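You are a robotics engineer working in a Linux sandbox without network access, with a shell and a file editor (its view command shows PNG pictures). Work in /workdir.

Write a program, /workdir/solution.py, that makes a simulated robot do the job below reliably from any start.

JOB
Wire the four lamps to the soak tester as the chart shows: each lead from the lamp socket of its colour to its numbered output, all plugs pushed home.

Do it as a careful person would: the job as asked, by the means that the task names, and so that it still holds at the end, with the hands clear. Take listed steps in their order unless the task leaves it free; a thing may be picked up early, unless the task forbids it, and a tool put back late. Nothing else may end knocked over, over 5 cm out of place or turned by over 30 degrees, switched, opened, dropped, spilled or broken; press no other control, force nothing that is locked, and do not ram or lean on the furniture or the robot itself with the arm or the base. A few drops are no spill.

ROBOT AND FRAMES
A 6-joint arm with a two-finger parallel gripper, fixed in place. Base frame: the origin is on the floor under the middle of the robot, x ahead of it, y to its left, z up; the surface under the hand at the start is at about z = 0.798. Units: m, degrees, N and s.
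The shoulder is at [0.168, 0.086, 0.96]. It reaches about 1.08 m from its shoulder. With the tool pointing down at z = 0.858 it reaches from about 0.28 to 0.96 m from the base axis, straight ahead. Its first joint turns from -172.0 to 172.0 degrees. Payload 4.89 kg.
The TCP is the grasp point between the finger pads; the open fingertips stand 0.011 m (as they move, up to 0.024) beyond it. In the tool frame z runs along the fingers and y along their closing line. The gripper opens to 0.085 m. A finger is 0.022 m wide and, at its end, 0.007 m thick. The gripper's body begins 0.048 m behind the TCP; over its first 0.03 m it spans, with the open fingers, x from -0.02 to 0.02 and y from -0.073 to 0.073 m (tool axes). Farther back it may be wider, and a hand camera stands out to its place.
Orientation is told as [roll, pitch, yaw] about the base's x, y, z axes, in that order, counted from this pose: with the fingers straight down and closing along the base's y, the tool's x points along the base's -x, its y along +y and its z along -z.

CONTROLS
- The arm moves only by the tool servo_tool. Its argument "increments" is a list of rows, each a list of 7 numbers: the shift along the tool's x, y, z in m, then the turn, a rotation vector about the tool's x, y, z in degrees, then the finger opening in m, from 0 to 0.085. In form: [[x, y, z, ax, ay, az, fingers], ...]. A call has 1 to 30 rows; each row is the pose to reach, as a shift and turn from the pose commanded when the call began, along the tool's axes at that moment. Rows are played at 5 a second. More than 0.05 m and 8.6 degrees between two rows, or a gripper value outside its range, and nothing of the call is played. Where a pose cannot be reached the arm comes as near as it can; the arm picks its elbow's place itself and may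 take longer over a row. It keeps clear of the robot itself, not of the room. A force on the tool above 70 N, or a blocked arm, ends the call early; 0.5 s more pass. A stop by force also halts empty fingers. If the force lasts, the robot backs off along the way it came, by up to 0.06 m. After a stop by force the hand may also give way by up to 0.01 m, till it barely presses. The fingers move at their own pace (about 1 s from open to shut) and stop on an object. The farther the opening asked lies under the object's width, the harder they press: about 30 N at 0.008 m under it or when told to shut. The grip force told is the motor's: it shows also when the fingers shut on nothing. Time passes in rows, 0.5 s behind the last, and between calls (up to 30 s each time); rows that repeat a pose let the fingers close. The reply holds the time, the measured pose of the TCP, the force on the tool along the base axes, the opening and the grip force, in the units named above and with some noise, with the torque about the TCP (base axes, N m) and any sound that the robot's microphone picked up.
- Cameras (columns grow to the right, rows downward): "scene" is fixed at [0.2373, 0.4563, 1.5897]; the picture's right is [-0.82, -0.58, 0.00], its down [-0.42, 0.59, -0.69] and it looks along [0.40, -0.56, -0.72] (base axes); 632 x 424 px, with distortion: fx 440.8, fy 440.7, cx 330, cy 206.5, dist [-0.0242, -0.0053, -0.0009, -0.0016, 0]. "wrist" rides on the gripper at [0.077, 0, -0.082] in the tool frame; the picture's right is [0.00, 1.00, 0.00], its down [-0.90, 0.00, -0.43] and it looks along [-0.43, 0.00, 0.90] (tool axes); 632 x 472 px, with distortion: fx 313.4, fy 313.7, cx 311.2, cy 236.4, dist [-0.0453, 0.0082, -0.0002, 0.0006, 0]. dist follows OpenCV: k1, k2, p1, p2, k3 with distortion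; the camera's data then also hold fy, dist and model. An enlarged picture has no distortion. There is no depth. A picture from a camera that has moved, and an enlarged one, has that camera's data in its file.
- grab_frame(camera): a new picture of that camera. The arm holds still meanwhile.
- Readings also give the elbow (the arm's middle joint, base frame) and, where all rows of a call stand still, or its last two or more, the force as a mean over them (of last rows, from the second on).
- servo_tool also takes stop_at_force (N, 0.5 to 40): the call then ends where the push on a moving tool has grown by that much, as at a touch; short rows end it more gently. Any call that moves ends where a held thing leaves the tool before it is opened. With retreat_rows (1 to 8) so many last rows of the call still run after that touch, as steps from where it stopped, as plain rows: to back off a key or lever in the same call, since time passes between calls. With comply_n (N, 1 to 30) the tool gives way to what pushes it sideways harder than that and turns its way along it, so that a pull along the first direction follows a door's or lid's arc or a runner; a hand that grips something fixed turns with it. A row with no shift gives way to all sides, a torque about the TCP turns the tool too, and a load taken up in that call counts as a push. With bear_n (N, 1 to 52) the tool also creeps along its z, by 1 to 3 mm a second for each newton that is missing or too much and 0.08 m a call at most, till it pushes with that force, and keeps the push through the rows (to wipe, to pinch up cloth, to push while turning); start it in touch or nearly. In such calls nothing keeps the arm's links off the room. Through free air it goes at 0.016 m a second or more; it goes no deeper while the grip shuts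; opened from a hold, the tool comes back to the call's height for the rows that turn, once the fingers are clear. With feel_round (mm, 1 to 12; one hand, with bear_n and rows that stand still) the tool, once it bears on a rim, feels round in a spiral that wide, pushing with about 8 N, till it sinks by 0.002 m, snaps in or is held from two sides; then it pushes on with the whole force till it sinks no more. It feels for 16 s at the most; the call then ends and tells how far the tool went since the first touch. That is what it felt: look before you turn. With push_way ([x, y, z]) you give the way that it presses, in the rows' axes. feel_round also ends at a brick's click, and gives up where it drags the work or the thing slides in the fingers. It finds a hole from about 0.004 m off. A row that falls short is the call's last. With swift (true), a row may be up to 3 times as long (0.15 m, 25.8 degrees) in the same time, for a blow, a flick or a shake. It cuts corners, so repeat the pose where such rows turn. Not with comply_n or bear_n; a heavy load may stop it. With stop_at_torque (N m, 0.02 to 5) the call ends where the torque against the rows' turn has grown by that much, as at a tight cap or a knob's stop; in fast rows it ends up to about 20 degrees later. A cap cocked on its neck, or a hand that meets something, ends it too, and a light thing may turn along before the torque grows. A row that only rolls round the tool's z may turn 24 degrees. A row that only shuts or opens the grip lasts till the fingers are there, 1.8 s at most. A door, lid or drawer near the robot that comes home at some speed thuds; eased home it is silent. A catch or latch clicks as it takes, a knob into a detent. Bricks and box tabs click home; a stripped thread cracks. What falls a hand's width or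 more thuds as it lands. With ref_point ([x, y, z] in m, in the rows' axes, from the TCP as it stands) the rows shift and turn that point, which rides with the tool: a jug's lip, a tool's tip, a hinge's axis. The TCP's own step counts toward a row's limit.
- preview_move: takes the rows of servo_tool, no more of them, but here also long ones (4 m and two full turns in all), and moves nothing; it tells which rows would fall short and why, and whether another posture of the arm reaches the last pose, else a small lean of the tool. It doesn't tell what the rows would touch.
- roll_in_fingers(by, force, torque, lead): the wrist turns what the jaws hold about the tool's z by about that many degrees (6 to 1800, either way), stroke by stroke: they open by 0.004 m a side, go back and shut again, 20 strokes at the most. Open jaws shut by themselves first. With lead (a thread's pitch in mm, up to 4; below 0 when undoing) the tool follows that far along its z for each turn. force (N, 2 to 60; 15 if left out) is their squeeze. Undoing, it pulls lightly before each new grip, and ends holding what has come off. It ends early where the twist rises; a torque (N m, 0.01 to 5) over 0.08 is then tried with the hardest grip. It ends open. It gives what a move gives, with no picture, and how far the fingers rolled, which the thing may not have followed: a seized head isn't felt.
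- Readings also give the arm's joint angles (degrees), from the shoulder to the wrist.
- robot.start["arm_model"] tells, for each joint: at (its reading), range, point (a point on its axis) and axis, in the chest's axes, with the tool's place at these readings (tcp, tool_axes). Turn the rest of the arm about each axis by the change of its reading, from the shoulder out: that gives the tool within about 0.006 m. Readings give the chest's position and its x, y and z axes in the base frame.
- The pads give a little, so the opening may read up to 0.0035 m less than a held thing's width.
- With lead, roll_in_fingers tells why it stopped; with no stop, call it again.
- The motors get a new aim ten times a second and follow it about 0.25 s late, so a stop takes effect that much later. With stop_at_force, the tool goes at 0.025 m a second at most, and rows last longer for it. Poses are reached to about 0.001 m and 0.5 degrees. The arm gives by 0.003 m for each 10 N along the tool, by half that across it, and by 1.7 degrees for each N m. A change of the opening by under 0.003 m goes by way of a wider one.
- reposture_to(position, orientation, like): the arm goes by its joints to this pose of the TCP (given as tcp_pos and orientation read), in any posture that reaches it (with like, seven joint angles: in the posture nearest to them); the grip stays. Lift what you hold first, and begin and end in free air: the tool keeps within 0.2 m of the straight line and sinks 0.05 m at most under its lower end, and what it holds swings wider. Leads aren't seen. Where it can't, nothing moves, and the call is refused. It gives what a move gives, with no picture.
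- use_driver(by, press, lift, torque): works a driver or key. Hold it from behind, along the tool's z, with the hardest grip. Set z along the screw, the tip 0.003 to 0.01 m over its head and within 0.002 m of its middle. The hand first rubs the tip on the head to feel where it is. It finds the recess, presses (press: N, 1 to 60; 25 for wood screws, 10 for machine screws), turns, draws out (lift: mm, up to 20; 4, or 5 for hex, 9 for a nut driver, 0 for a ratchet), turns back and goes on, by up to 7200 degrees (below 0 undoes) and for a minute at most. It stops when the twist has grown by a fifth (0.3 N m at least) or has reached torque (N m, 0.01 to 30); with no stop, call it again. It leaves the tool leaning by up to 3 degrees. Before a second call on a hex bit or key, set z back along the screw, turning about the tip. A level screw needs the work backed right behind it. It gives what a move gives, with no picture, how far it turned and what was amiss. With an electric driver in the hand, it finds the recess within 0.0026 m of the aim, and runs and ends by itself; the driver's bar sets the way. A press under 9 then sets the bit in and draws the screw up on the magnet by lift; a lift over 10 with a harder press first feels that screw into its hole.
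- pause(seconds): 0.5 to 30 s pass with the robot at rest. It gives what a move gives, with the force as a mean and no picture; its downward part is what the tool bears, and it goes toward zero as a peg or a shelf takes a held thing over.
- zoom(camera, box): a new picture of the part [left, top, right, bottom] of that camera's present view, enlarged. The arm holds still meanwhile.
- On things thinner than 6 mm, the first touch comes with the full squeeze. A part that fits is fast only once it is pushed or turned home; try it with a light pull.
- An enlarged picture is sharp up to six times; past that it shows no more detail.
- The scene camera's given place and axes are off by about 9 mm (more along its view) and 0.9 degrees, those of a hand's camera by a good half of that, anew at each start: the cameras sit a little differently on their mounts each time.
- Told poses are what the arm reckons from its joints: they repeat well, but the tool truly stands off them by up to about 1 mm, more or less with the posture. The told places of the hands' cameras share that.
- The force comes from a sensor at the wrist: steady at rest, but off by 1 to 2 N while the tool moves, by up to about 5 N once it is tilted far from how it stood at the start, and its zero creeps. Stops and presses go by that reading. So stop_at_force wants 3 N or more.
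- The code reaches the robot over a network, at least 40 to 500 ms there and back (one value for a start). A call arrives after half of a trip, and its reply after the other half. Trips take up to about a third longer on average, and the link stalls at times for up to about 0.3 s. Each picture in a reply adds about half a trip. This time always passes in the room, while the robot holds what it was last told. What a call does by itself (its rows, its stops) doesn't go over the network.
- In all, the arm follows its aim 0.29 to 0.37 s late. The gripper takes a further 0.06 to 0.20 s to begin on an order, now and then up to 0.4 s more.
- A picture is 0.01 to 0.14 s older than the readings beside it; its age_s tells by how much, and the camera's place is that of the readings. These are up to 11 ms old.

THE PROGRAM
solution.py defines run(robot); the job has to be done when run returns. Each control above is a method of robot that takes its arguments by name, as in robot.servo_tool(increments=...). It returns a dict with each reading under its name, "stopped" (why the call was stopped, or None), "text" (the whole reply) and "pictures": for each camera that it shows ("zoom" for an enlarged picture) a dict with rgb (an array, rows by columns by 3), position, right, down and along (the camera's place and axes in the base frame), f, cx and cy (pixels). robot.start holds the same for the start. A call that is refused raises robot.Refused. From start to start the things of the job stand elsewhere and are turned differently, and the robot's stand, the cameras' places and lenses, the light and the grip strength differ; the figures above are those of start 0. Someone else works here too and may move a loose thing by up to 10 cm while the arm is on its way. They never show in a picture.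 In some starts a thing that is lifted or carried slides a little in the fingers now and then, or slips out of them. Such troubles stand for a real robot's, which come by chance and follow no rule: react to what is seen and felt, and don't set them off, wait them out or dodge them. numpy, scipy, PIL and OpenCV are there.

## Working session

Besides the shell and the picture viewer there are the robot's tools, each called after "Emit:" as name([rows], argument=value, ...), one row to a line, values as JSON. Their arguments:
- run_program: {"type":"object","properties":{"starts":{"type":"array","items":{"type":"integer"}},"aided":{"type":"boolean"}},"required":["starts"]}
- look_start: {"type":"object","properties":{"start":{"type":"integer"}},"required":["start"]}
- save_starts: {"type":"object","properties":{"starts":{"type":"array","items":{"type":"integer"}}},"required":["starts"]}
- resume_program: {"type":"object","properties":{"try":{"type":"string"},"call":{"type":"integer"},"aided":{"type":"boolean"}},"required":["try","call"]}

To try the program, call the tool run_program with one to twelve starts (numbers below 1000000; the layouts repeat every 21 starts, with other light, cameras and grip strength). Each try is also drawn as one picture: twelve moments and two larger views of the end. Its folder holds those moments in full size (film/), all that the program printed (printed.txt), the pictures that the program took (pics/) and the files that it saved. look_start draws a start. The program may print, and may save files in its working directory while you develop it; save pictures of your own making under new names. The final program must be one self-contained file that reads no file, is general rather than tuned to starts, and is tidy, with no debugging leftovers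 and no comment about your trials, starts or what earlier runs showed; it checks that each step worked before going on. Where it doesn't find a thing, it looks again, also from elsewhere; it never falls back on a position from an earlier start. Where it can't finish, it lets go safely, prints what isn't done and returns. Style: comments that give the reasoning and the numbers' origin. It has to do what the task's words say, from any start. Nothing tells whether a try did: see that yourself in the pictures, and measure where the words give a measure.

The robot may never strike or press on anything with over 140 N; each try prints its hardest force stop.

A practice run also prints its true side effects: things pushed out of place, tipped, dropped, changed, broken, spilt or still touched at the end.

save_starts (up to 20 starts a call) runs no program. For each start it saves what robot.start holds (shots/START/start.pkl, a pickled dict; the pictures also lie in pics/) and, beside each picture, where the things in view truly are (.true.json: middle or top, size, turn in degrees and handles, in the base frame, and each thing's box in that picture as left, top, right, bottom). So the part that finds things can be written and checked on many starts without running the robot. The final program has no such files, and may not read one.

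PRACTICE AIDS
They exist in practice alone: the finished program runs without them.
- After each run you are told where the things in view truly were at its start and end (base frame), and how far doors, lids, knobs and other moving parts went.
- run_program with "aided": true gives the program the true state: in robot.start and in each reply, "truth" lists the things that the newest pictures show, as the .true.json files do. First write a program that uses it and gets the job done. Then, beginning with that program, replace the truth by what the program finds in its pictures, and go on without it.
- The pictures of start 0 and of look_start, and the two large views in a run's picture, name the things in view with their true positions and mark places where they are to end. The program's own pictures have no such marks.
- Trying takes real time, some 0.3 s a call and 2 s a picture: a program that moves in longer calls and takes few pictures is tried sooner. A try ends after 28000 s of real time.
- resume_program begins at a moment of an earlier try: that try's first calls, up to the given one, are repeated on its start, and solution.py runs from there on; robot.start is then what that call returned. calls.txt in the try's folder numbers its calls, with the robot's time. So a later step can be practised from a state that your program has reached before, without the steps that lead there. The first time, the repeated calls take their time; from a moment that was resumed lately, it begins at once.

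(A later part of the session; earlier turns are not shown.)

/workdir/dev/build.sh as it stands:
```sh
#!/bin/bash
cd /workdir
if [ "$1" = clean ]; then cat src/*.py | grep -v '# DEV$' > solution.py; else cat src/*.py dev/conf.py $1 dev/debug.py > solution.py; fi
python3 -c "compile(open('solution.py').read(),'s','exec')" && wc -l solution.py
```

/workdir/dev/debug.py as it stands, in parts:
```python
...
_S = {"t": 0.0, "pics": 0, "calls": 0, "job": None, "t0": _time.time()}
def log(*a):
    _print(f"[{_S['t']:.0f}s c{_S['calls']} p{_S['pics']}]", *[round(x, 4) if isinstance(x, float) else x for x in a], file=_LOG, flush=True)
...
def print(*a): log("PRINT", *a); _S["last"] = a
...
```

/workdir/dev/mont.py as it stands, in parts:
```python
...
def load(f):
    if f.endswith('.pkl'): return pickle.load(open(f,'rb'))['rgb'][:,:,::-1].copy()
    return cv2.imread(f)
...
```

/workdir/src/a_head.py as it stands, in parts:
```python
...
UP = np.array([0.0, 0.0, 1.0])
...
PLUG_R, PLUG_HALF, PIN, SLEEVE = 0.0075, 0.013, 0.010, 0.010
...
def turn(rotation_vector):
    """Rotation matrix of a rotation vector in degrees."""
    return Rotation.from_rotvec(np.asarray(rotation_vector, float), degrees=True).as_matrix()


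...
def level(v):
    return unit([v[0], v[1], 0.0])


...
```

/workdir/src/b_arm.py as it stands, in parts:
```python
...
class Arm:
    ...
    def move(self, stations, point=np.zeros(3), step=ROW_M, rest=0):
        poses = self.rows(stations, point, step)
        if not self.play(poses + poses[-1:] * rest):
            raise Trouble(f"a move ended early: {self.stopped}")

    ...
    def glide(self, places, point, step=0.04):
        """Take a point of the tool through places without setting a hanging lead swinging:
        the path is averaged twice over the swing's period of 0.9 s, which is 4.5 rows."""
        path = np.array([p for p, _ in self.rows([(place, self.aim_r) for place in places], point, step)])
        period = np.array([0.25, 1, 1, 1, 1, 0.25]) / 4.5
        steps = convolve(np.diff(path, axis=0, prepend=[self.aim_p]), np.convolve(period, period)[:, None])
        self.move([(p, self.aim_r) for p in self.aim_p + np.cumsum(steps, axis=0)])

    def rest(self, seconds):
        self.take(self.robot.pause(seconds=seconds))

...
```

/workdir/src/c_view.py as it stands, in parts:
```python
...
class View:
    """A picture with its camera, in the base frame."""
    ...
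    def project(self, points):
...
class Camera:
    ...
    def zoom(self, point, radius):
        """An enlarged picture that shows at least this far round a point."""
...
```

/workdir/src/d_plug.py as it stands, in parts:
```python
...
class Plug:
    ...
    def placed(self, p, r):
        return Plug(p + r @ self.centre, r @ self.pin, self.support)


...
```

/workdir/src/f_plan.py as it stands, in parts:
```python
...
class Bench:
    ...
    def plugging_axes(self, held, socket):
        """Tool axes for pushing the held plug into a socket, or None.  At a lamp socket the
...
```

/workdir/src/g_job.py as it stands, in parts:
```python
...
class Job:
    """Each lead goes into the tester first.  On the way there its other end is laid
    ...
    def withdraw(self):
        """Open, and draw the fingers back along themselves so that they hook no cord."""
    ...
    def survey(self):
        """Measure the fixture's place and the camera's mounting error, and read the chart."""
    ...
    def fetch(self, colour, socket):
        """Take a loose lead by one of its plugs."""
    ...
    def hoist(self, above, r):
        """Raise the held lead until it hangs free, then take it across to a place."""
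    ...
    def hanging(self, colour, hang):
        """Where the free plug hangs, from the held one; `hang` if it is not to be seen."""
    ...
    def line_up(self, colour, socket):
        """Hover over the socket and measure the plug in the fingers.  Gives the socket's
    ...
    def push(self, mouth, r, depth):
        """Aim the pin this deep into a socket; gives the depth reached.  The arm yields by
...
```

```bash
cd /workdir && cat dev/e10.py dev/debug.py dev/conf.py dev/lib.py dev/land.py dev/pics.py; cat src/e_chart.py
```

```text
def run(robot):
    job = Job(robot); _S["job"] = job
    job.survey(); arm, fx, bench = job.arm, job.fixture, job.bench
    S = View(robot.start["pictures"]["scene"])
    seed = int(np.asarray(robot.start["pictures"]["scene"]["rgb"], float).sum()) % 8
    V = [(-60, 30), (-110, 55), (-150, 35), (180, 55), (-110, 35), (-150, 55), (180, 35), (160, 55)]
    for n, (T, colour) in enumerate(((14, "blue"), (12, "orange"), (10, "blue"), (8, "orange"))):
        mouth = fx.sockets[T]; target = job.landing(T, 0); dd, lam = V[(seed + n) % 8]
        def snap(name, at, half=80):
            u, v = S.project(at); hv = half * 424 / 632; u = np.clip(u, half, 632 - half); v = np.clip(v, hv, 424 - hv)
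            r = robot.zoom(camera="scene", box=[int(x) for x in (u - half, v - hv, u + half, v + hv)])
            held = job.held.placed(arm.p, arm.r).centre if job.held else mouth
            free = [t for t in r["truth"] if colour + " plug" in t["name"] and np.linalg.norm(t["centre"] - held) > 0.05 and np.linalg.norm((t["centre"] - target)[:2]) < 0.17 and t["centre"][2] > 0.755]
            log("SNAP", name, [(((np.array(t["centre"]) - target) @ fx.r * 1e3).round().tolist(), float((t["yaw"] - 90 - fx.pose[3]) % 180 // 1), t["tilt"]) for t in free])
            return np.array(max(free, key=lambda t: t["centre"][2])["centre"]) - held if free else None
        try:
            job.fetch(colour, T)
            centre = job.held.centre
            final = job.plugging_axes(T); heading = level(final[:, 2]); d = fx.heading(dd)
            log("VARIANT", T, dd, lam, "h", np.degrees(np.arctan2(heading @ fx.y, heading @ fx.x)))
            def leaning(degrees): return turn(np.cross(UP, d) * degrees) @ final
            r, hang = leaning(lam), 0.06 * d - 0.21 * UP
            job.hoist(np.r_[(target - hang)[:2], fx.pose[2] + job.CARRY_Z], r)
            arm.rest(8.0)
            got = snap("hang", target + 0.12 * UP, 100)
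            log("HANG", None if got is None else (got @ fx.r * 1e3).round().tolist())
            hang = hang if got is None or got[2] > -0.18 or got[2] < -0.25 else got
            down = target + (PLUG_HALF + PIN - 0.003) * UP - hang
            arm.glide([np.r_[down[:2], down[2] + 0.02], down], centre, step=0.012)
            end = mouth + 0.06 * UP; look = target + 0.08 * fx.x + 0.06 * UP - 0.03 * fx.y
            arm.move([(down + 0.4 * (end - down), r)], centre, step=0.02); snap("0.4", look)
            arm.move([(down + 0.75 * (end - down) + 0.015 * UP, leaning(lam * 0.6)), (end, final)], centre, step=0.02); snap("final", look)
            job.plug_in(colour, T); snap("done", look)
        except Trouble as e:
            log("TROUBLE", e); job.withdraw()


# ======== development tracing (not part of the final program)
import time as _time
np.set_printoptions(precision=3, suppress=True, linewidth=200)
_S = {"t": 0.0, "pics": 0, "calls": 0, "job": None, "t0": _time.time()}
def log(*a):
    _print(f"[{_S['t']:.0f}s c{_S['calls']} p{_S['pics']}]", *[round(x, 4) if isinstance(x, float) else x for x in a], file=_LOG, flush=True)
import builtins as _b
_print = _b.print; _LOG = open("log.txt", "w")
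def print(*a): log("PRINT", *a); _S["last"] = a
class _Robot:
    def __init__(self, robot): self._r = robot; self.start = robot.start; self.Refused = robot.Refused
    def __getattr__(self, name):
        def call(**kw):
            reply = getattr(self._r, name)(**kw)
            _S["reply"] = reply; _S["calls"] += 1; _S["t"] = reply.get("time_s", _S["t"]); _S["pics"] += len(reply.get("pictures") or {})
            if reply.get("stopped"): log("STOP", reply["stopped"])
            if "out of reach" in reply["text"]: log("REACH", reply["text"][:300])
            for line in reply["text"].splitlines():
                if any(w in line for w in ("sound", "click", "thud", "heard")): log("SOUND", line[:200])
            return reply
        return call
def _show(x):
    f = _S["job"].fixture
    if isinstance(x, Grip): return f"Grip(c={f.local(x.plug.centre)} pin={x.plug.pin @ f.r} cost={x.cost:.1f} held={x.held.centre*1e3} {np.degrees(np.arccos(x.held.pin[2])):.0f})"
    if isinstance(x, Plug): return f"Plug(c={f.local(x.centre)} pin={x.pin @ f.r} s={x.support:.2f})"
    if isinstance(x, np.ndarray) and x.size > 9 or isinstance(x, View) or callable(x): return "."
    if isinstance(x, (list, tuple)): return "[" + " ".join(_show(y) for y in x) + "]"
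    return str(x)
def truth_of(colour):
    f = _S["job"].fixture; out = []
    for t in _S["reply"].get("truth", []):
        c = f.local(t["centre"]) if "centre" in t else None
        if colour + " plug" in t["name"] and abs(c[1]) < 0.26 and np.linalg.norm(SOCKETS + [0, 0, 0.013] - c, axis=1).min() > 0.008:
            out.append(f"TRUE c={c} yaw={(t['yaw'] - 90 - f.pose[3]) % 360:.0f} tilt={t['tilt']}")
    return out
def _trace(name, result=False):
    inner = getattr(Job, name)
    def outer(self, *a, **k):
        _S["job"] = self
        if not result: log(">", name, *[_show(x) for x in a])
        out = inner(self, *a, **k)
        if result: log("<", name, _show(out))
        return out
    setattr(Job, name, outer)
for _n in TRACE_IN: _trace(_n)
for _n in TRACE_OUT: _trace(_n, True)
_read = Job.read
def _read2(self, v):
    log("CAL", list(np.round(self.fixture.pose, 5).tolist()), list(np.round(self.camera.mount_error, 5).tolist()), self.camera.cast.tolist())
    _read(self, v)
    log("CHART", self.wiring, self.fixture.local(self.bench.chart.origin), np.degrees(np.arcsin(self.bench.chart.r[:, 0] @ self.fixture.x)))
Job.read = _read2
_run = run
def run(robot):
    try: _run(_Robot(robot))
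    finally: log("END real", round(_time.time() - _S["t0"])); _print(*_S.get("last", ""))


TRACE_IN = ["wire", "pick", "take", "lay", "plug_in", "unplug", "set_down"]
TRACE_OUT = ["hanging"]
LEADS = 8
import pickle,time,json,glob,sys,os
for f in sorted(glob.glob('/workdir/src/*.py')): exec(compile(open(f).read(),f,'exec'))
np.set_printoptions(precision=4,suppress=True,linewidth=170)
sys.path.insert(0,'/workdir/dev')
from mont import mont
def L(f): return pickle.load(open(f,'rb'))
def LP(f):
    P=json.load(open(f[:-4]+'.json')); P['rgb']=cv2.imread(f[:-4]+'.png')[:,:,::-1]; return P
def draw(im,view,plug,c=(0,255,0),s=1):
    pts=outline(plug,view.p)[0]
    for u in (view.project(pts)+.5)*s-.5: cv2.circle(im,(int(u[0]*16),int(u[1]*16)),10,c,-1,cv2.LINE_AA,4)
    u=(view.project(plug.tip)+.5)*s-.5; cv2.circle(im,(int(u[0]),int(u[1])),2,(0,0,255),-1)
def bgr(v): return np.ascontiguousarray(np.clip(v.rgb[:,:,::-1],0,255)).astype(np.uint8)
def SV(i,cam):
    P=L(f'shots/{i}/start.pkl')['pictures'][cam]; return View(P,colour_cast(P))
import re
def logfile(d): return (glob.glob(d+'/log.txt')+glob.glob(d+'/*/log.txt')+[d+'/printed.txt'])[0]
class Run:
    def __init__(s,d):
        s.d='/workdir/runs/'+d if not d.startswith('/') else d
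        l=[x for x in open(logfile(s.d)) if ' CAL ' in x][-1]
        a=[np.array(eval(x)) for x in re.findall(r'\[[^\[\]]*,[^\[\]]*\]',l)]
        s.fx=Fixture(a[0]); s.me=a[1]; s.cast=a[2]
        s.files=sorted(glob.glob(s.d+'/pics/*.png'),key=lambda f:(int(os.path.basename(f).split('_')[0]),f))[2:]
    def p(s,n):
        "n-th picture the program took (1-based, as in the log)"
        return View(LP(s.files[n-1]),s.cast,s.me)
exec(open('/workdir/dev/lib.py').read())
for d in sorted(glob.glob('/workdir/runs/'+sys.argv[1]+'_*')):
    R=Run(d); lines=open(logfile(d)).read().splitlines(); cur=None; print(d)
    for l in lines:
        m=re.search(r'> lay (\w+) (\d+) \[(.*?)\]',l)
        if m: cur=[m[2],R.fx.local(np.array(m[3].split(),float)),None]
        m=re.search(r'< hanging \[(.*?)\]',l)
        if m and cur: cur[2]=np.array(m[1].split(),float)@R.fx.r
        if 'free end' in l and cur:
            t=re.search(r'TRUE c=\[(.*?)\]',l) or re.search(r'Plug\(c=\[(.*?)\]',l)
            pin=re.search(r'pin=\[(.*?)\]',l)
            c=np.array(t[1].split(),float) if t else np.full(3,np.nan)
            hd=np.degrees(np.arctan2(*np.array(pin[1].split(),float)[1::-1])) if pin else np.nan
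            print(l.split(']')[0].split()[-1],'out',cur[0],'target',(cur[1][:2]*1e3).round(),'hang',(cur[2]*1e3).round(),'-> x %.0f dy %.0f z %.0f heading %.0f'%(c[0]*1e3,(c[1]-cur[1][1])*1e3,c[2]*1e3,hd)); cur=None
exec(open('/workdir/dev/lib.py').read())
# pics.py RUN cols scale n n n ...   (or RUN:n)
d=sys.argv[1]; cols=int(sys.argv[2]); sc=float(sys.argv[3]); ims=[];lab=[]
for a in sys.argv[4:]:
    dd,n=(a.split(':') if ':' in a else (d,a))
    R=Run(dd); ims.append(cv2.imread(R.files[int(n)-1])); lab.append(a)
mont(ims,'/workdir/tmp/m.png',cols,lab,sc)


# ---------------------------------------------------------------- the chart

class Chart:
    """The wiring chart: an A3 card that stands on the table and leans back.  Its
    axes run to the right and up the card from the middle of its lower edge."""

    WIDTH, TALL, SLOPE = 0.42, 0.297, 56.0
    # Middles of its coloured fields, triangulated: lamp A orange, lamp A blue, lamp B ...
    FIELDS = np.array([[u, 0.188 - 0.0413 * row, 0] for row in range(4) for u in (-0.027, 0.130)])

    def __init__(self, fixture, pose):
        self.origin = fixture.at([pose[0], pose[1], TABLE_Z])
        back = fixture.heading(pose[2])
        right = np.cross(back, UP)
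        up = turn(right * self.SLOPE) @ back
        self.r = np.c_[right, up, np.cross(right, up)]

    def at(self, local):
        return self.origin + local @ self.r.T

    def distance(self, points):
        """Distance from the card and the room behind it."""
        u, v, front = np.moveaxis((points - self.origin) @ self.r, -1, 0)
        return np.linalg.norm(np.maximum([np.abs(u) - self.WIDTH / 2, v - self.TALL, front], 0), axis=0)


def find_chart(view, fixture):
    """The chart, and the rays to the middles of its eight fields."""
    pixels = np.zeros((8, 2))
    for first, colour in enumerate(COLOURS):
        shapes, _ = cv2.findContours(view.mask(colour, 0.7), cv2.RETR_EXTERNAL, cv2.CHAIN_APPROX_SIMPLE)
        fields = [cv2.moments(cv2.convexHull(shape)) for shape in shapes
                  if cv2.contourArea(shape) > max(150, 0.8 * cv2.contourArea(cv2.convexHull(shape)))]
        fields = sorted(fields, key=lambda m: -m["m00"])[:4]
        if len(fields) < 4:
            raise Trouble("the chart's fields are not all in view")
        middles = np.array([[m["m10"] / m["m00"], m["m01"] / m["m00"]] for m in fields])
        pixels[first::2] = middles[np.argsort(-view.rays(middles)[:, 2])]
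    fit = least_squares(lambda pose: (view.project(Chart(fixture, pose).at(Chart.FIELDS)) - pixels).ravel(),
                        [0.17, 0.0, 0.0], x_scale=[0.01, 0.01, 3.0])
    chart = Chart(fixture, fit.x)
    if np.abs(fit.fun).max() > 0.012 * view.scale(chart.origin):  # under a third of a row
        raise Trouble("the coloured fields in view do not form the chart")
    return chart, view.rays(pixels)


def figure(view, centre, right, up, half_width, half_height):
    """A flat patch of the world as seen from straight ahead, two pixels to the millimetre."""
    u, v = np.meshgrid(np.arange(-half_width, half_width, 5e-4), np.arange(half_height, -half_height, -5e-4))
    patch = view.sample("grey", centre + u[..., None] * right + v[..., None] * up, 0.0)
    return cv2.GaussianBlur(patch.astype(np.float32), (0, 0), 1.2)


def read_chart(chart_view, plate_view, fixture):
    """The chart, and for each lamp socket the tester's socket that it names.  The chart's
    white figures are matched with the black ones on the plate behind the outputs."""
    chart, rays = find_chart(chart_view, fixture)
    right, up, normal = chart.r.T
    middles = chart_view.p + rays * ((chart.origin - chart_view.p) @ normal / (rays @ normal))[:, None]
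    numbers = [figure(plate_view, fixture.at([0.108, y, 0.026]), -fixture.y, UP, 0.022, 0.023) for y in COLUMN_Y]
    match = np.zeros((8, 8))
    for size in (0.8, 0.87, 0.94, 1.01):  # the chart's figures are about a tenth smaller
        for lamp, middle in enumerate(middles):
            written = -figure(chart_view, middle, right * size, up * size, 0.015, 0.0165)
            match[lamp] = np.maximum(match[lamp], [cv2.matchTemplate(number, written, cv2.TM_CCOEFF_NORMED).max()
                                                   for number in numbers])
    _, outputs = linear_sum_assignment(-match)
    if match[range(8), outputs].min() < 0.7 or (match.argmax(1) != outputs).sum() > 1:
        raise Trouble("the chart's figures are not clear")
    return chart, [8 + int(output) for output in outputs]
```

```bash
cd /workdir && for d in runs/015_start*; do echo == $d; grep -h "VARIANT\|HANG\|SNAP\|TROUBLE\|STOP\|REACH" $d/log.txt | sed 's/^\[[^]]*\] //' | awk '{printf "%s | ", $0} /done|TROUBLE/{print ""}' | sed 's/SNAP //g; s/VARIANT //; s/\.0//g' | cut -c1-330; done
```

```text
== runs/015_start0
14 180 35 h -60 | hang [([28, -44, 82], 27, 3)] | HANG [-32, -44, -208] | 0.4 [([14, -15, 14], 5, 58)] | final [([-21, 33, -4], 176, 68)] | done [([-21, 33, -4], 176, 69)] | 
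12 160 55 h -60 | hang [([20, -51, 78], 21, 3)] | HANG [-36, -31, -211] | 0.4 [([15, -17, 14], 178, 58)] | final [([-7, 31, -2], 168, 77)] | done [([-7, 31, -1], 162, 80)] | 
10 -60 30 h -60 | hang [] | HANG None | 0.4 [] | final [([18, -19, 9], 158, 90)] | done [([20, -17, 9], 152, 90)] | 
8 -110 55 h -68 | hang [([2, -14, 70], 52, 3)] | HANG [-18, -71, -219] | 0.4 [([12, -17, 14], 52, 58)] | final [] | done [] | 
== runs/015_start1
14 -150 55 h -60 | hang [([3, 5, 62], 134, 2)] | HANG [-49, -25, -227] | 0.4 [([4, -41, 13], 120, 57)] | final [([-4, -31, 13], 126, 59)] | TROUBLE the pin does not find the socket | 
12 180 35 h -60 | hang [([33, -45, 82], 22, 3)] | HANG [-27, -45, -207] | 0.4 [([14, -15, 13], 179, 58)] | final [([-9, 33, -3], 167, 74)] | done [([-9, 32, -2], 156, 81)] | 
10 160 55 h -60 | hang [([-7, -28, 73], 73, 4)] | HANG [-64, -7, -216] | STOP stopped in row 5: the arm was blocked (forearm on something outside); the commanded pose is now the measured one | TROUBLE a move ended early: stopped in row 5: the arm was blocked (forearm on something outside); the commanded pose is now the measured 
REACH time_s: 196.6 | 
== runs/015_start12
14 -110 55 h -60 | hang [([7, -13, 62], 50, 3)] | HANG [-14, -70, -227] | 0.4 [([13, -13, 13], 46, 58)] | final [([-9, 31, -1], 147, 61)] | done [([-7, 31, -2], 149, 68)] | 
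12 -150 35 h -60 | hang [([40, -30, 73], 36, 3)] | HANG [-13, -60, -216] | 0.4 [([17, -14, 13], 19, 58)] | final [([-3, 31, -2], 158, 74)] | TROUBLE the plug sits badly in the fingers | 
10 180 55 h -60 | hang [([5, -34, 72], 147, 4)] | HANG [-54, -34, -217] | 0.4 [([6, -11, 14], 129, 57)] | final [([-17, 33, -4], 152, 66)] | done [([-17, 33, -4], 152, 66)] | 
8 -110 35 h -68 | hang [([21, -17, 70], 70, 3)] | HANG [1, -73, -219] | 0.4 [([15, -14, 13], 71, 58)] | final [] | done [] | 
== runs/015_start13
14 180 55 h -60 | hang [([10, -38, 66], 164, 4)] | HANG [-50, -37, -223] | 0.4 [([11, -18, 14], 140, 57)] | final [([10, 44, -41], 157, 52)] | done [([7, 45, -40], 143, 50)] | 
12 -110 35 h -60 | REACH time_s: 103.4 | TROUBLE a move ended early: out of reach | 
REACH time_s: 106.2 | 
== runs/015_start2
14 -110 35 h -60 | hang [([12, -7, 75], 62, 3)] | HANG [-9, -63, -214] | 0.4 [([16, -14, 13], 66, 58)] | final [([-10, 32, -2], 164, 67)] | done [([-14, 31, -2], 155, 69)] | 
12 -150 55 h -60 | hang [([18, -27, 67], 4, 3)] | HANG [-34, -58, -222] | 0.4 [([9, -13, 13], 156, 58)] | final [([-12, 32, -2], 153, 59)] | done [([-12, 32, -2], 153, 60)] | 
10 180 35 h -60 | hang [] | HANG None | 0.4 [([47, -57, 13], 31, 57)] | final [] | done [] | 
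8 160 55 h -68 | TROUBLE no clear way to lift the lead | 
== runs/015_start3
14 -60 30 h -60 | hang [([0, -2, 81], 125, 3)] | HANG [30, -54, -208] | 0.4 [([-25, 31, -2], 118, 58)] | final [([10, 31, -3], 3, 77)] | done [([11, 32, -3], 173, 80)] | 
12 -110 55 h -60 | hang [([3, -9, 64], 42, 4)] | HANG [-17, -66, -225] | 0.4 [([13, -15, 12], 34, 58)] | final [([-6, 9, 9], 153, 76)] | done [([-5, 6, 7], 147, 90)] | 
10 -150 35 h -60 | hang [([11, -9, 72], 13, 1)] | HANG [-41, -39, -217] | 0.4 [([22, -27, 12], 169, 57)] | final [([-17, 32, -3], 158, 70)] | done [([-16, 32, -3], 151, 79)] | 
8 180 55 h -68 | hang [([65, 59, 106], 34, 4)] | HANG [6, 59, -183] | 0.4 [([17, 12, 12], 36, 57)] | final [] | done [] | 
== runs/015_start4
14 -110 55 h -60 | hang [([2, -13, 67], 46, 4)] | HANG [-18, -70, -222] | 0.4 [([13, -17, 13], 41, 58)] | final [([-9, 31, -2], 154, 64)] | done [([-8, 31, -2], 150, 71)] | 
TROUBLE the orange plug is not where it was | 
10 180 55 h -60 | hang [([7, -36, 65], 157, 5)] | HANG [-53, -36, -224] | 0.4 [([11, -20, 14], 135, 57)] | final [([6, 45, -41], 153, 51)] | done [([4, 45, -41], 143, 52)] | 
8 -110 35 h -68 | hang [([13, -7, 80], 70, 3)] | HANG [-8, -63, -209] | 0.4 [([17, -13, 13], 77, 58)] | final [] | done [] | 
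== runs/015_start5
14 -150 55 h -60 | hang [([9, -20, 62], 179, 4)] | HANG [-43, -51, -227] | 0.4 [([9, -18, 13], 152, 58)] | final [([18, 45, -40], 144, 50)] | done [([14, 44, -39], 125, 43)] | 
12 180 35 h -60 | hang [([35, -44, 82], 30, 3)] | HANG [-25, -45, -207] | 0.4 [([14, -13, 13], 9, 58)] | final [([-4, 31, -2], 164, 72)] | done [([-3, 32, -2], 158, 79)] | 
10 160 55 h -60 | hang [([-14, -16, 72], 68, 4)] | HANG [-71, 4, -217] | 0.4 [([-10, -6, 20], 63, 29)] | final [([-11, -4, 13], 97, 58)] | done [([-39, -1, 8], 169, 90)] | 
8 -60 30 h -68 | hang [([-22, -16, 84], 115, 2)] | HANG [8, -69, -204] | 0.4 [([66, 45, -41], 111, 31)] | final [([140, 42, -47], 94, 78)] | done [([143, 42, -49], 90, 90)] | 
== runs/015_start6
14 180 55 h -60 | hang [([7, -37, 68], 161, 4)] | HANG [-53, -36, -221] | 0.4 [([9, -19, 14], 138, 57)] | final [([-16, 31, -1], 152, 69)] | done [([-16, 30, -1], 150, 72)] | 
12 -110 35 h -60 | hang [([16, -7, 77], 52, 3)] | HANG [-4, -63, -213] | 0.4 [([17, -15, 14], 47, 58)] | final [([-2, 30, -1], 156, 71)] | done [([-2, 31, -1], 152, 79)] | 
10 -150 55 h -60 | hang [([2, -13, 68], 142, 3)] | HANG [-51, -42, -221] | 0.4 [([6, -19, 15], 121, 57)] | final [([16, -14, 14], 120, 58)] | done [([-24, 1, 9], 159, 90)] | 
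8 180 35 h -68 | hang [([85, 28, 106], 131, 3)] | HANG [25, 28, -184] | 0.4 [([19, 5, 14], 154, 58)] | final [] | done [] | 
== runs/015_start7
14 -60 30 h -60 | hang [([2, 1, 77], 129, 3)] | HANG [31, -51, -212] | 0.4 [([-37, 32, -1], 131, 59)] | final [([10, 32, -1], 54, 79)] | done [([11, 32, -0], 1, 81)] | 
12 -110 55 h -60 | hang [([18, -12, 63], 53, 3)] | HANG [-3, -69, -226] | 0.4 [([-32, 30, -0], 13, 57)] | final [([1, 31, -1], 152, 66)] | done [([1, 31, -1], 151, 67)] | 
10 -150 35 h -60 | hang [([12, -17, 80], 159, 3)] | HANG [-39, -47, -209] | 0.4 [([9, -17, 14], 135, 57)] | final [([-16, 33, -2], 143, 68)] | done [([-16, 32, -2], 143, 68)] | 
8 180 55 h -68 | TROUBLE no clear way to lift the lead | 
== runs/015_start8
14 180 55 h -60 | hang [([13, -38, 74], 155, 4)] | HANG [-47, -38, -215] | 0.4 [([11, -16, 13], 136, 57)] | final [([-9, 33, -3], 153, 69)] | done [([-12, 33, -2], 148, 78)] | 
12 -110 35 h -60 | hang [([-0, -1, 81], 13, 2)] | HANG [-21, -57, -208] | 0.4 [([32, -16, 13], 170, 58)] | final [([8, 32, -2], 144, 71)] | done [([8, 32, -2], 144, 72)] | 
10 -150 55 h -60 | hang [([8, -22, 63], 175, 4)] | HANG [-44, -52, -226] | 0.4 [([10, -19, 13], 147, 58)] | final [([-21, 34, -4], 152, 67)] | done [([-22, 34, -4], 152, 68)] | 
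8 180 35 h -68 | hang [([27, -43, 81], 20, 3)] | HANG [-33, -43, -208] | 0.4 [([15, -16, 13], 175, 57)] | final [([44, 67, -49], 167, 44)] | done [([41, 81, -50], 126, 48)] | 
== runs/015_start9
14 -60 30 h -60 | hang [([1, -4, 76], 126, 3)] | HANG [31, -56, -212] | 0.4 [([-31, 30, -2], 121, 58)] | final [([11, 31, -3], 41, 79)] | TROUBLE the pin does not find the socket | 
12 -110 55 h -60 | hang [([6, -11, 60], 34, 3)] | HANG [-15, -67, -229] | 0.4 [([14, -19, 12], 16, 58)] | final [([-18, 32, -4], 149, 63)] | done [([-18, 32, -4], 149, 64)] | 
10 -150 35 h -60 | hang [([24, -24, 82], 26, 3)] | HANG [-28, -54, -207] | 0.4 [([14, -15, 12], 3, 58)] | final [([-10, 31, -3], 163, 64)] | done [([-8, 30, -3], 153, 76)] | 
8 180 55 h -68 | hang [([5, -32, 69], 151, 4)] | HANG [-56, -32, -219] | 0.4 [([9, -19, 13], 131, 57)] | final [([8, -15, 7], 148, 90)] | done [([6, -16, 7], 142, 90)] | 
```

View /workdir/runs/013_start0/film.png

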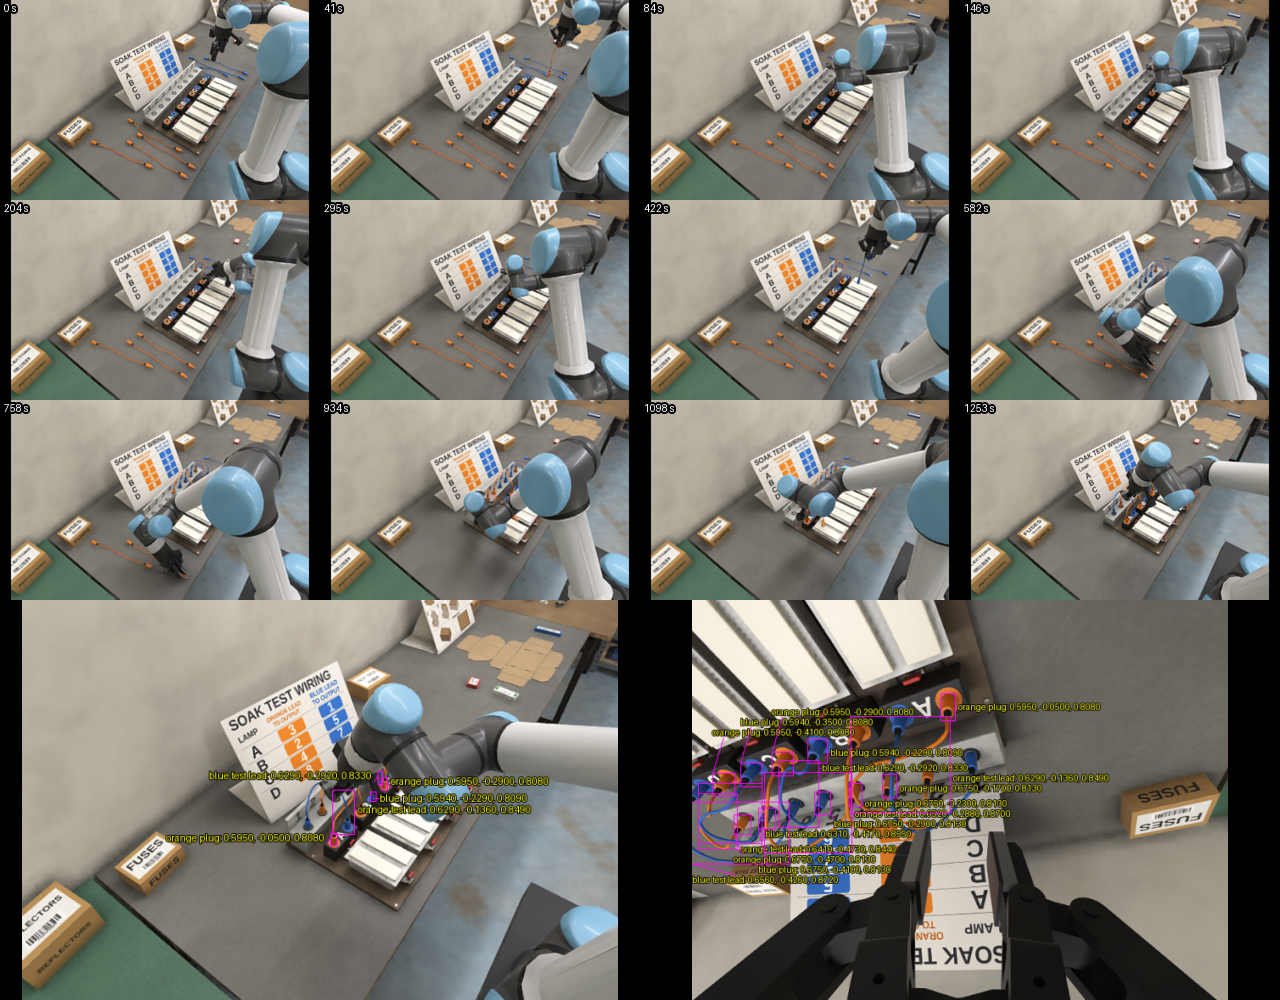

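```bash
cd /workdir && grep -h "push\|ring\|held:\|SOUND" runs/015_start0/log.txt | head -24; echo; grep -h "push\|ring\|held:\|TROUBLE" runs/015_start9/log.txt | head -18; grep -h "push\|ring\|held:\|TROUBLE" runs/015_start1/log.txt | head -16; python3 - <<'E'
import json,glob
f=sorted(glob.glob('/workdir/shots/0/pics/*.true.json')+glob.glob('/workdir/shots/0/*.true.json'))
print(f)
d=json.load(open(f[0])); 
for t in (d if isinstance(d,list) else d['things'])[:40]: print(str(t)[:220])
E
```

```text
[62s c29 p12] held: slide -0.8 depth 1.2 y 0.1 tilt -0.4
[62s c29 p12] ring [0.072 0.075]
[65s c31 p12] push 4.5 [ 0.29  -0.215 -1.549] [1.2  1.09 7.5 ]
[68s c33 p12] push 4.5 [-0.446 -0.458 -2.948] [0.25 2.17 5.9 ]
[71s c34 p12] SOUND heard: snap
[71s c34 p12] push 15.5 [-0.368 -0.015 -9.683] [ 0.06  2.5  13.63]
[72s c35 p12] push 10.5 [-0.404 -0.065 -9.715] [0.96 1.67 5.11]
[125s c58 p19] held: slide -1.3 depth 1.7 y 0.0 tilt -0.7
[127s c60 p20] held: slide 0.0 depth -0.1 y 0.2 tilt -0.5
[127s c60 p20] ring [0.312 0.115]
[130s c62 p20] push 4.5 [-0.284 -0.021 -2.951] [0.32 1.91 5.85]
[133s c63 p20] SOUND heard: snap
[133s c63 p20] push 15.5 [-0.126 -0.156 -9.537] [-0.99  2.43 14.07]
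[134s c64 p20] push 10.5 [-0.111 -0.121 -9.551] [0.59 1.66 4.83]
[182s c85 p27] held: slide -0.1 depth 1.2 y 0.5 tilt 0.0
[182s c85 p27] ring [0.206 0.289]
[185s c87 p27] push 4.5 [ 0.159  0.347 -1.756] [0.84 0.73 7.33]
[189s c89 p27] push 4.5 [-0.391 -0.116 -2.721] [-0.28  2.12  5.95]
[191s c90 p27] SOUND heard: snap
[191s c90 p27] push 15.5 [-0.298  0.021 -9.692] [-1.33  1.53 13.71]
[192s c91 p27] push 10.5 [-0.378  0.068 -9.722] [0.64 1.46 5.33]
[240s c113 p34] held: slide -2.5 depth 1.4 y -0.2 tilt -1.1
[240s c113 p34] ring [ 0.568 -0.001]
[244s c115 p34] push 4.5 [ 0.523  0.162 -1.138] [0.96 0.3  8.67]

[66s c29 p12] held: slide -0.6 depth 0.9 y 0.5 tilt 0.2
[66s c29 p12] ring [0.652 0.274]
[70s c31 p12] push 4.5 [ 0.417 -0.142 -2.13 ] [-0.58  2.02  4.6 ]
[73s c33 p12] push 4.5 [ 0.65  -0.077 -0.499] [-0.45  2.93  7.34]
[77s c35 p12] push 4.5 [ 1.226  0.062 -1.169] [-0.57 -0.12  6.09]
[80s c37 p12] push 4.5 [ 0.648 -1.01  -1.4  ] [-1.45  2.43  6.4 ]
[84s c39 p12] push 4.5 [ 0.813  0.78  -1.526] [0.68 1.22 7.01]
[87s c41 p12] push 4.5 [ 0.978 -0.332 -0.129] [-1.02  2.73  8.39]
[90s c43 p12] push 4.5 [ 0.664 -0.1   -0.229] [-0.76  2.79  8.29]
[94s c45 p12] push 4.5 [ 0.664 -0.067 -0.629] [-0.91  2.62  8.09]
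[97s c47 p12] push 4.5 [ 1.004 -0.461 -0.529] [-0.5   2.61  7.98]
[100s c49 p12] push 4.5 [ 0.442 -0.408 -0.529] [-0.43  2.45  8.42]
[104s c51 p12] push 4.5 [ 0.665  0.039 -0.429] [-0.99  2.51  7.52]
[104s c51 p12] TROUBLE the pin does not find the socket
[156s c72 p18] held: slide -0.6 depth 1.0 y 0.5 tilt -0.9
[156s c72 p18] ring [0.431 0.266]
[161s c74 p18] push 4.5 [ 0.824 -0.182 -2.778] [-0.17  1.84  5.09]
[163s c75 p18] push 15.5 [ 1.017 -0.267 -9.756] [-1.68  2.25 13.22]
[59s c29 p12] held: slide -1.4 depth 0.3 y -0.5 tilt -1.6
[59s c29 p12] ring [ 0.149 -0.788]
[63s c31 p12] push 4.5 [ 0.91   0.069 -2.174] [-0.2   0.02  6.13]
[66s c33 p12] push 4.5 [-0.021  0.534 -1.243] [-0.42  0.39  7.83]
[69s c35 p12] push 4.5 [ 0.567  0.598 -0.412] [0.15 0.18 9.8 ]
[72s c37 p12] push 4.5 [ 0.593  0.483 -0.713] [-0.62  0.12  9.64]
[75s c39 p12] push 4.5 [ 0.644 -0.026 -0.912] [ 0.46  0.11 10.26]
[78s c41 p12] push 4.5 [ 0.193 -0.085 -0.412] [-0.08  0.39  9.32]
[81s c43 p12] push 4.5 [ 0.259  0.151 -0.212] [ 0.21  0.09 10.44]
[84s c45 p12] push 4.5 [ 0.583  0.188 -0.613] [-0.63  0.31  9.22]
[87s c47 p12] push 4.5 [ 0.776  0.082 -0.512] [ 0.06 -0.09 10.49]
[90s c49 p12] push 4.5 [ 0.247  1.048 -1.244] [1.38 1.24 9.31]
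[93s c51 p12] push 4.5 [ 0.127  0.36  -0.413] [-0.68  0.22  9.75]
[93s c51 p12] TROUBLE the pin does not find the socket
[143s c72 p18] held: slide -0.9 depth 1.7 y -0.3 tilt -0.1
[145s c74 p19] held: slide -0.1 depth -0.2 y -0.5 tilt -0.2
['/workdir/shots/0/pics/000_scene.true.json', '/workdir/shots/0/pics/000_wrist.true.json']
{'name': 'orange test lead', 'centre': [0.624, 0.036, 0.743], 'corners': [[0.749, 0.029, 0.747], [0.749, 0.029, 0.747], [0.498, 0.027, 0.747], [0.498, 0.027, 0.747]], 'top_z': 0.747, 'box': [261, 261, 345, 314]}
{'name': 'orange plug', 'centre': [0.477, 0.023, 0.747], 'size': [0.015, 0.015, 0.046], 'yaw': -79.0, 'tilt': 90, 'foot_top_z': [0.739, 0.756], 'box': [345, 312, 365, 323]}
{'name': 'orange plug', 'centre': [0.77, 0.027, 0.747], 'size': [0.015, 0.015, 0.046], 'yaw': -95.0, 'tilt': 90, 'foot_top_z': [0.739, 0.756], 'box': [248, 251, 261, 263]}
{'name': 'blue test lead', 'centre': [0.605, -0.558, 0.743], 'corners': [[0.731, -0.563, 0.747], [0.731, -0.563, 0.747], [0.479, -0.552, 0.747], [0.479, -0.552, 0.747]], 'top_z': 0.747, 'box': [404, 151, 460, 174]}
{'name': 'blue plug', 'centre': [0.458, -0.551, 0.747], 'size': [0.015, 0.015, 0.046], 'yaw': -93.0, 'tilt': 90, 'foot_top_z': [0.739, 0.756], 'box': [461, 174, 473, 179]}
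{'name': 'orange test lead', 'centre': [0.532, 0.064, 0.743], 'corners': [[0.655, 0.066, 0.747], [0.655, 0.066, 0.747], [0.409, 0.061, 0.747], [0.409, 0.061, 0.747]], 'top_z': 0.747, 'box': [280, 290, 372, 347]}
{'name': 'orange plug', 'centre': [0.388, 0.059, 0.747], 'size': [0.015, 0.015, 0.046], 'yaw': -87.0, 'tilt': 90, 'foot_top_z': [0.739, 0.756], 'box': [372, 346, 392, 358]}
{'name': 'orange plug', 'centre': [0.676, 0.067, 0.747], 'size': [0.015, 0.015, 0.046], 'yaw': -89.0, 'tilt': 90, 'foot_top_z': [0.739, 0.756], 'box': [265, 281, 281, 292]}
{'name': 'blue test lead', 'centre': [0.663, -0.628, 0.743], 'corners': [[0.785, -0.642, 0.747], [0.541, -0.612, 0.747], [0.541, -0.612, 0.747], [0.785, -0.642, 0.747]], 'top_z': 0.747, 'box': [387, 124, 450, 157]}
{'name': 'blue plug', 'centre': [0.52, -0.609, 0.747], 'size': [0.015, 0.015, 0.046], 'yaw': -97.0, 'tilt': 90, 'foot_top_z': [0.739, 0.756], 'box': [450, 155, 463, 164]}
{'name': 'blue plug', 'centre': [0.806, -0.644, 0.747], 'size': [0.015, 0.015, 0.046], 'yaw': -95.0, 'tilt': 90, 'foot_top_z': [0.739, 0.756], 'box': [376, 119, 387, 126]}
{'name': 'orange test lead', 'centre': [0.54, 0.122, 0.743], 'corners': [[0.666, 0.126, 0.747], [0.666, 0.126, 0.747], [0.415, 0.116, 0.747], [0.415, 0.116, 0.747]], 'top_z': 0.747, 'box': [259, 307, 355, 367]}
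{'name': 'orange plug', 'centre': [0.394, 0.115, 0.747], 'size': [0.015, 0.015, 0.046], 'yaw': -88.0, 'tilt': 90, 'foot_top_z': [0.739, 0.756], 'box': [355, 364, 375, 379]}
{'name': 'orange plug', 'centre': [0.687, 0.127, 0.747], 'size': [0.015, 0.015, 0.046], 'yaw': -88.0, 'tilt': 90, 'foot_top_z': [0.739, 0.756], 'box': [244, 297, 260, 308]}
{'name': 'blue test lead', 'centre': [0.571, -0.627, 0.745], 'corners': [[0.688, -0.586, 0.747], [0.688, -0.586, 0.747], [0.447, -0.643, 0.747], [0.447, -0.643, 0.747]], 'top_z': 0.747, 'box': [405, 143, 483, 163]}
{'name': 'blue plug', 'centre': [0.426, -0.644, 0.747], 'size': [0.015, 0.015, 0.046], 'yaw': -88.0, 'tilt': 90, 'foot_top_z': [0.737, 0.758], 'box': [483, 161, 498, 169]}
```

```bash
cd /workdir && cat > dev/e11.py <<'E'


def run(robot):
    job = Job(robot); _S["job"] = job
    job.survey(); arm, fx, bench = job.arm, job.fixture, job.bench
    S = View(robot.start["pictures"]["scene"])
    for n, (T, colour) in enumerate(((13, "blue"), (11, "orange"))):
        lamp = job.wiring[T]; mouth = fx.sockets[T]; target = fx.sockets[lamp]
        def snap(name, half=53):
            u, v = S.project(target + 0.03 * UP); hv = half * 424 / 632; u = np.clip(u, half, 632 - half); v = np.clip(v, hv, 424 - hv)
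            r = robot.zoom(camera="scene", box=[int(x) for x in (u - half, v - hv, u + half, v + hv)])
            truth = r["truth"]
            view = job.camera.zoom(target + 0.02 * UP, 0.04); truth = truth + _S["reply"]["truth"]
            held = job.held.placed(arm.p, arm.r).centre if job.held else mouth
            free = [t for t in truth if colour + " plug" in t["name"] and np.linalg.norm(t["centre"] - held) > 0.03 and np.linalg.norm((t["centre"] - target)[:2]) < 0.15 and t["centre"][2] > 0.755][:1]
            log("SNAP", name, [(((np.array(t["centre"]) - target) @ fx.r * 1e3).round(1).tolist(), float((t["yaw"] - 90 - fx.pose[3]) % 180 // 1), t["tilt"]) for t in free], "held", ((held - target) @ fx.r * 1e3).round(1).tolist())
            return np.array(free[0]["centre"]) - target if free else None
        try:
            job.fetch(colour, T)
            centre = job.held.centre
            final = job.plugging_axes(T); heading = level(final[:, 2])
            def leaning(degrees): return turn(np.cross(UP, heading) * degrees) @ final
            r, hang = leaning(30), 0.058 * heading - 0.21 * UP
            job.hoist(np.r_[(target - hang)[:2], fx.pose[2] + job.CARRY_Z], r)
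            arm.rest(9.0)
            here = lambda: job.held.placed(arm.aim_p, arm.aim_r).centre
            off = snap("hang", 80)
            if off is None: off = job.hanging(colour, hang) + here() - target
            arm.glide([here() - off + 0.03 * UP], centre, step=0.012); arm.rest(4.0)
            off = snap("near")
            arm.glide([here() - off + 0.026 * UP], centre, step=0.004); arm.rest(3.0)
            off = snap("over")
            for k in range(4):
                arm.glide([here() - 0.003 * UP], centre, step=0.002); arm.rest(1.0)
                off = snap("down%d" % k)
            down = here(); end = mouth + 0.06 * UP
            arm.move([(down + 0.15 * (end - down), r)], centre, step=0.01); snap("0.15")
            arm.move([(down + 0.4 * (end - down), r)], centre, step=0.01); snap("0.4")
            arm.move([(down + 0.75 * (end - down) + 0.015 * UP, leaning(18)), (end, final)], centre, step=0.015); snap("final")
            aim, r = job.line_up(colour, T)
            arm.move([(aim + 0.003 * UP, r)], job.held.tip, step=0.004); arm.rest(1.0); log("free force", arm.force)
            for d in np.arange(0, 0.0131, 0.001):
                job.push(aim, r, d); arm.rest(0.5); log("   mean", arm.force, arm.heard)
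            job.push(aim, r, 0.016); job.push(aim, r, PIN + 0.0005); bench.seated.add(T); job.withdraw(); snap("done")
        except Trouble as e:
            log("TROUBLE", e); return
E
dev/build.sh dev/e11.py
```

```text
1546 solution.py
```

Emit:
run_program(starts=[0,1,4,6], aided=true)

```text
start 0: the program ran to its end; ended at 285 s after 178 calls; force stops 0; side effects: none; picture: runs/016_start0/film.png
truly, at the start (base frame, m): orange test lead middle [0.624, 0.036, 0.743]; orange plug middle [0.477, 0.023, 0.747], turned -79.0 degrees; orange plug middle [0.77, 0.027, 0.747], turned -95.0 degrees; blue test lead middle [0.605, -0.558, 0.743]; blue plug middle [0.458, -0.551, 0.747], turned -93.0 degrees; orange test lead middle [0.532, 0.064, 0.743]; orange plug middle [0.388, 0.059, 0.747], turned -87.0 degrees; orange plug middle [0.676, 0.067, 0.747], turned -89.0 degrees; blue test lead middle [0.663, -0.628, 0.743]; blue plug middle [0.52, -0.609, 0.747], turned -97.0 degrees; blue plug middle [0.806, -0.644, 0.747], turned -95.0 degrees; orange test lead middle [0.54, 0.122, 0.743]; orange plug middle [0.394, 0.115, 0.747], turned -88.0 degrees; orange plug middle [0.687, 0.127, 0.747], turned -88.0 degrees; blue test lead middle [0.571, -0.627, 0.745]; blue plug middle [0.426, -0.644, 0.747], turned -88.0 degrees
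truly, at the end (base frame, m): orange test lead middle [0.679, -0.298, 0.835]; orange plug middle [0.674, -0.229, 0.814], turned -142.0 degrees; orange plug middle [0.608, -0.278, 0.802], turned 37.0 degrees; blue test lead middle [0.658, -0.444, 0.823]; blue plug middle [0.674, -0.349, 0.814], turned -158.0 degrees; blue plug middle [0.595, -0.55, 0.753], turned 153.0 degrees; orange test lead middle [0.532, 0.064, 0.743]; orange plug middle [0.388, 0.059, 0.747], turned -87.0 degrees; orange plug middle [0.676, 0.067, 0.747], turned -89.0 degrees; blue test lead middle [0.662, -0.629, 0.743]; blue plug middle [0.519, -0.612, 0.748], turned -97.0 degrees; blue plug middle [0.805, -0.645, 0.748], turned -96.0 degrees; orange test lead middle [0.54, 0.122, 0.743]; orange plug middle [0.394, 0.115, 0.747], turned -88.0 degrees; orange plug middle [0.687, 0.127, 0.747], turned -88.0 degrees; blue test lead middle [0.571, -0.627, 0.745]

start 1: the program ran to its end; ended at 279 s after 178 calls; force stops 0; side effects: none; picture: runs/016_start1/film.png
truly, at the start (base frame, m): orange test lead middle [0.6, 0.188, 0.743]; orange plug middle [0.453, 0.196, 0.747], turned -93.0 degrees; orange plug middle [0.746, 0.179, 0.747], turned -93.0 degrees; blue test lead middle [0.58, -0.406, 0.743]; blue plug middle [0.434, -0.402, 0.747], turned -91.0 degrees; blue plug middle [0.727, -0.408, 0.747], turned -91.0 degrees; orange test lead middle [0.716, 0.26, 0.743]; orange plug middle [0.573, 0.251, 0.747], turned -88.0 degrees; orange plug middle [0.859, 0.271, 0.747], turned -87.0 degrees; blue test lead middle [0.713, -0.445, 0.743]; blue plug middle [0.57, -0.443, 0.748], turned -93.0 degrees; blue plug middle [0.857, -0.436, 0.748], turned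 -84.0 degrees; orange test lead middle [0.624, 0.305, 0.744]; orange plug middle [0.49, 0.365, 0.747], turned -114.0 degrees; orange plug middle [0.755, 0.238, 0.748], turned -118.0 degrees; blue test lead middle [0.637, -0.472, 0.743]
truly, at the end (base frame, m): orange test lead middle [0.719, -0.17, 0.846]; orange plug middle [0.724, -0.079, 0.814], turned -139.0 degrees; orange plug middle [0.677, -0.208, 0.767], turned 133.0 degrees; blue test lead middle [0.698, -0.293, 0.809]; blue plug middle [0.632, -0.405, 0.751], turned -38.0 degrees; blue plug middle [0.725, -0.2, 0.814], turned 38.0 degrees; orange test lead middle [0.716, 0.26, 0.743]; orange plug middle [0.573, 0.251, 0.747], turned -88.0 degrees; blue test lead middle [0.713, -0.445, 0.743]; blue plug middle [0.57, -0.443, 0.748], turned -93.0 degrees; blue plug middle [0.857, -0.436, 0.748], turned -84.0 degrees; orange test lead middle [0.624, 0.305, 0.744]; orange plug middle [0.49, 0.365, 0.747], turned -114.0 degrees; blue test lead middle [0.638, -0.479, 0.743]; blue plug middle [0.492, -0.493, 0.748], turned -90.0 degrees; blue plug middle [0.783, -0.458, 0.748], turned -84.0 degrees

start 4: the program ran to its end; ended at 305 s after 178 calls; force stops 0; side effects: none; picture: runs/016_start4/film.png
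truly, at the start (base frame, m): orange test lead middle [0.49, 0.128, 0.743]; orange plug middle [0.343, 0.128, 0.747], turned -89.0 degrees; orange plug middle [0.637, 0.13, 0.747], turned -87.0 degrees; blue test lead middle [0.578, -0.465, 0.743]; blue plug middle [0.432, -0.478, 0.747], turned -85.0 degrees; blue plug middle [0.725, -0.451, 0.747], turned -85.0 degrees; orange test lead middle [0.606, 0.139, 0.743]; orange plug middle [0.463, 0.151, 0.747], turned -94.0 degrees; orange plug middle [0.749, 0.127, 0.747], turned -95.0 degrees; blue test lead middle [0.495, -0.488, 0.743]; blue plug middle [0.352, -0.496, 0.747], turned -86.0 degrees; blue plug middle [0.639, -0.478, 0.747], turned -86.0 degrees; orange test lead middle [0.551, 0.193, 0.743]; orange plug middle [0.405, 0.213, 0.747], turned -98.0 degrees; orange plug middle [0.696, 0.172, 0.747], turned -98.0 degrees; blue test lead middle [0.55, -0.555, 0.743]
truly, at the end (base frame, m): orange test lead middle [0.49, 0.128, 0.743]; orange plug middle [0.343, 0.129, 0.748], turned -89.0 degrees; blue test lead middle [0.578, -0.465, 0.743]; blue plug middle [0.432, -0.478, 0.747], turned -85.0 degrees; blue plug middle [0.725, -0.451, 0.747], turned -85.0 degrees; orange test lead middle [0.616, -0.197, 0.83]; orange plug middle [0.624, -0.129, 0.814], turned -158.0 degrees; orange plug middle [0.572, -0.169, 0.762], turned 165.0 degrees; blue test lead middle [0.643, -0.334, 0.849]; blue plug middle [0.624, -0.25, 0.814], turned -157.0 degrees; blue plug middle [0.577, -0.388, 0.804], turned 116.0 degrees; orange test lead middle [0.551, 0.193, 0.743]; orange plug middle [0.405, 0.213, 0.747], turned -98.0 degrees; blue test lead middle [0.549, -0.559, 0.743]; blue plug middle [0.402, -0.558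, 0.748], turned -93.0 degrees; blue plug middle [0.696, -0.557, 0.748], turned -91.0 degrees

start 6: the program ran to its end; ended at 265 s after 182 calls; force stops 0; side effects: none; picture: runs/016_start6/film.png
truly, at the start (base frame, m): orange test lead middle [0.665, 0.234, 0.743]; orange plug middle [0.518, 0.23, 0.747], turned -89.0 degrees; orange plug middle [0.812, 0.237, 0.747], turned -89.0 degrees; blue test lead middle [0.676, -0.365, 0.743]; blue plug middle [0.53, -0.365, 0.747], turned -90.0 degrees; blue plug middle [0.823, -0.363, 0.747], turned -90.0 degrees; orange test lead middle [0.757, 0.269, 0.743]; orange plug middle [0.617, 0.3, 0.747], turned -102.0 degrees; orange plug middle [0.897, 0.238, 0.747], turned -103.0 degrees; blue test lead middle [0.692, -0.401, 0.743]; blue plug middle [0.548, -0.403, 0.747], turned -89.0 degrees; blue plug middle [0.836, -0.397, 0.747], turned -89.0 degrees; orange test lead middle [0.662, 0.312, 0.743]; orange plug middle [0.516, 0.319, 0.747], turned -93.0 degrees; orange plug middle [0.809, 0.303, 0.747], turned -93.0 degrees; blue test lead middle [0.742, -0.466, 0.743]
truly, at the end (base frame, m): orange test lead middle [0.774, -0.102, 0.832]; orange plug middle [0.775, -0.03, 0.813], turned -142.0 degrees; orange plug middle [0.68, -0.113, 0.802], turned 64.0 degrees; blue test lead middle [0.753, -0.244, 0.818]; blue plug middle [0.775, -0.15, 0.813], turned -159.0 degrees; blue plug middle [0.672, -0.337, 0.753], turned 145.0 degrees; orange test lead middle [0.757, 0.269, 0.743]; orange plug middle [0.617, 0.3, 0.747], turned -102.0 degrees; orange plug middle [0.897, 0.238, 0.747], turned -103.0 degrees; blue test lead middle [0.691, -0.407, 0.743]; orange test lead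 middle [0.662, 0.312, 0.743]; orange plug middle [0.516, 0.319, 0.747], turned -93.0 degrees; orange plug middle [0.809, 0.303, 0.747], turned -93.0 degrees; blue test lead middle [0.742, -0.466, 0.743]; orange test lead middle [0.676, 0.407, 0.743]; orange plug middle [0.537, 0.368, 0.747], turned -74.0 degrees
```

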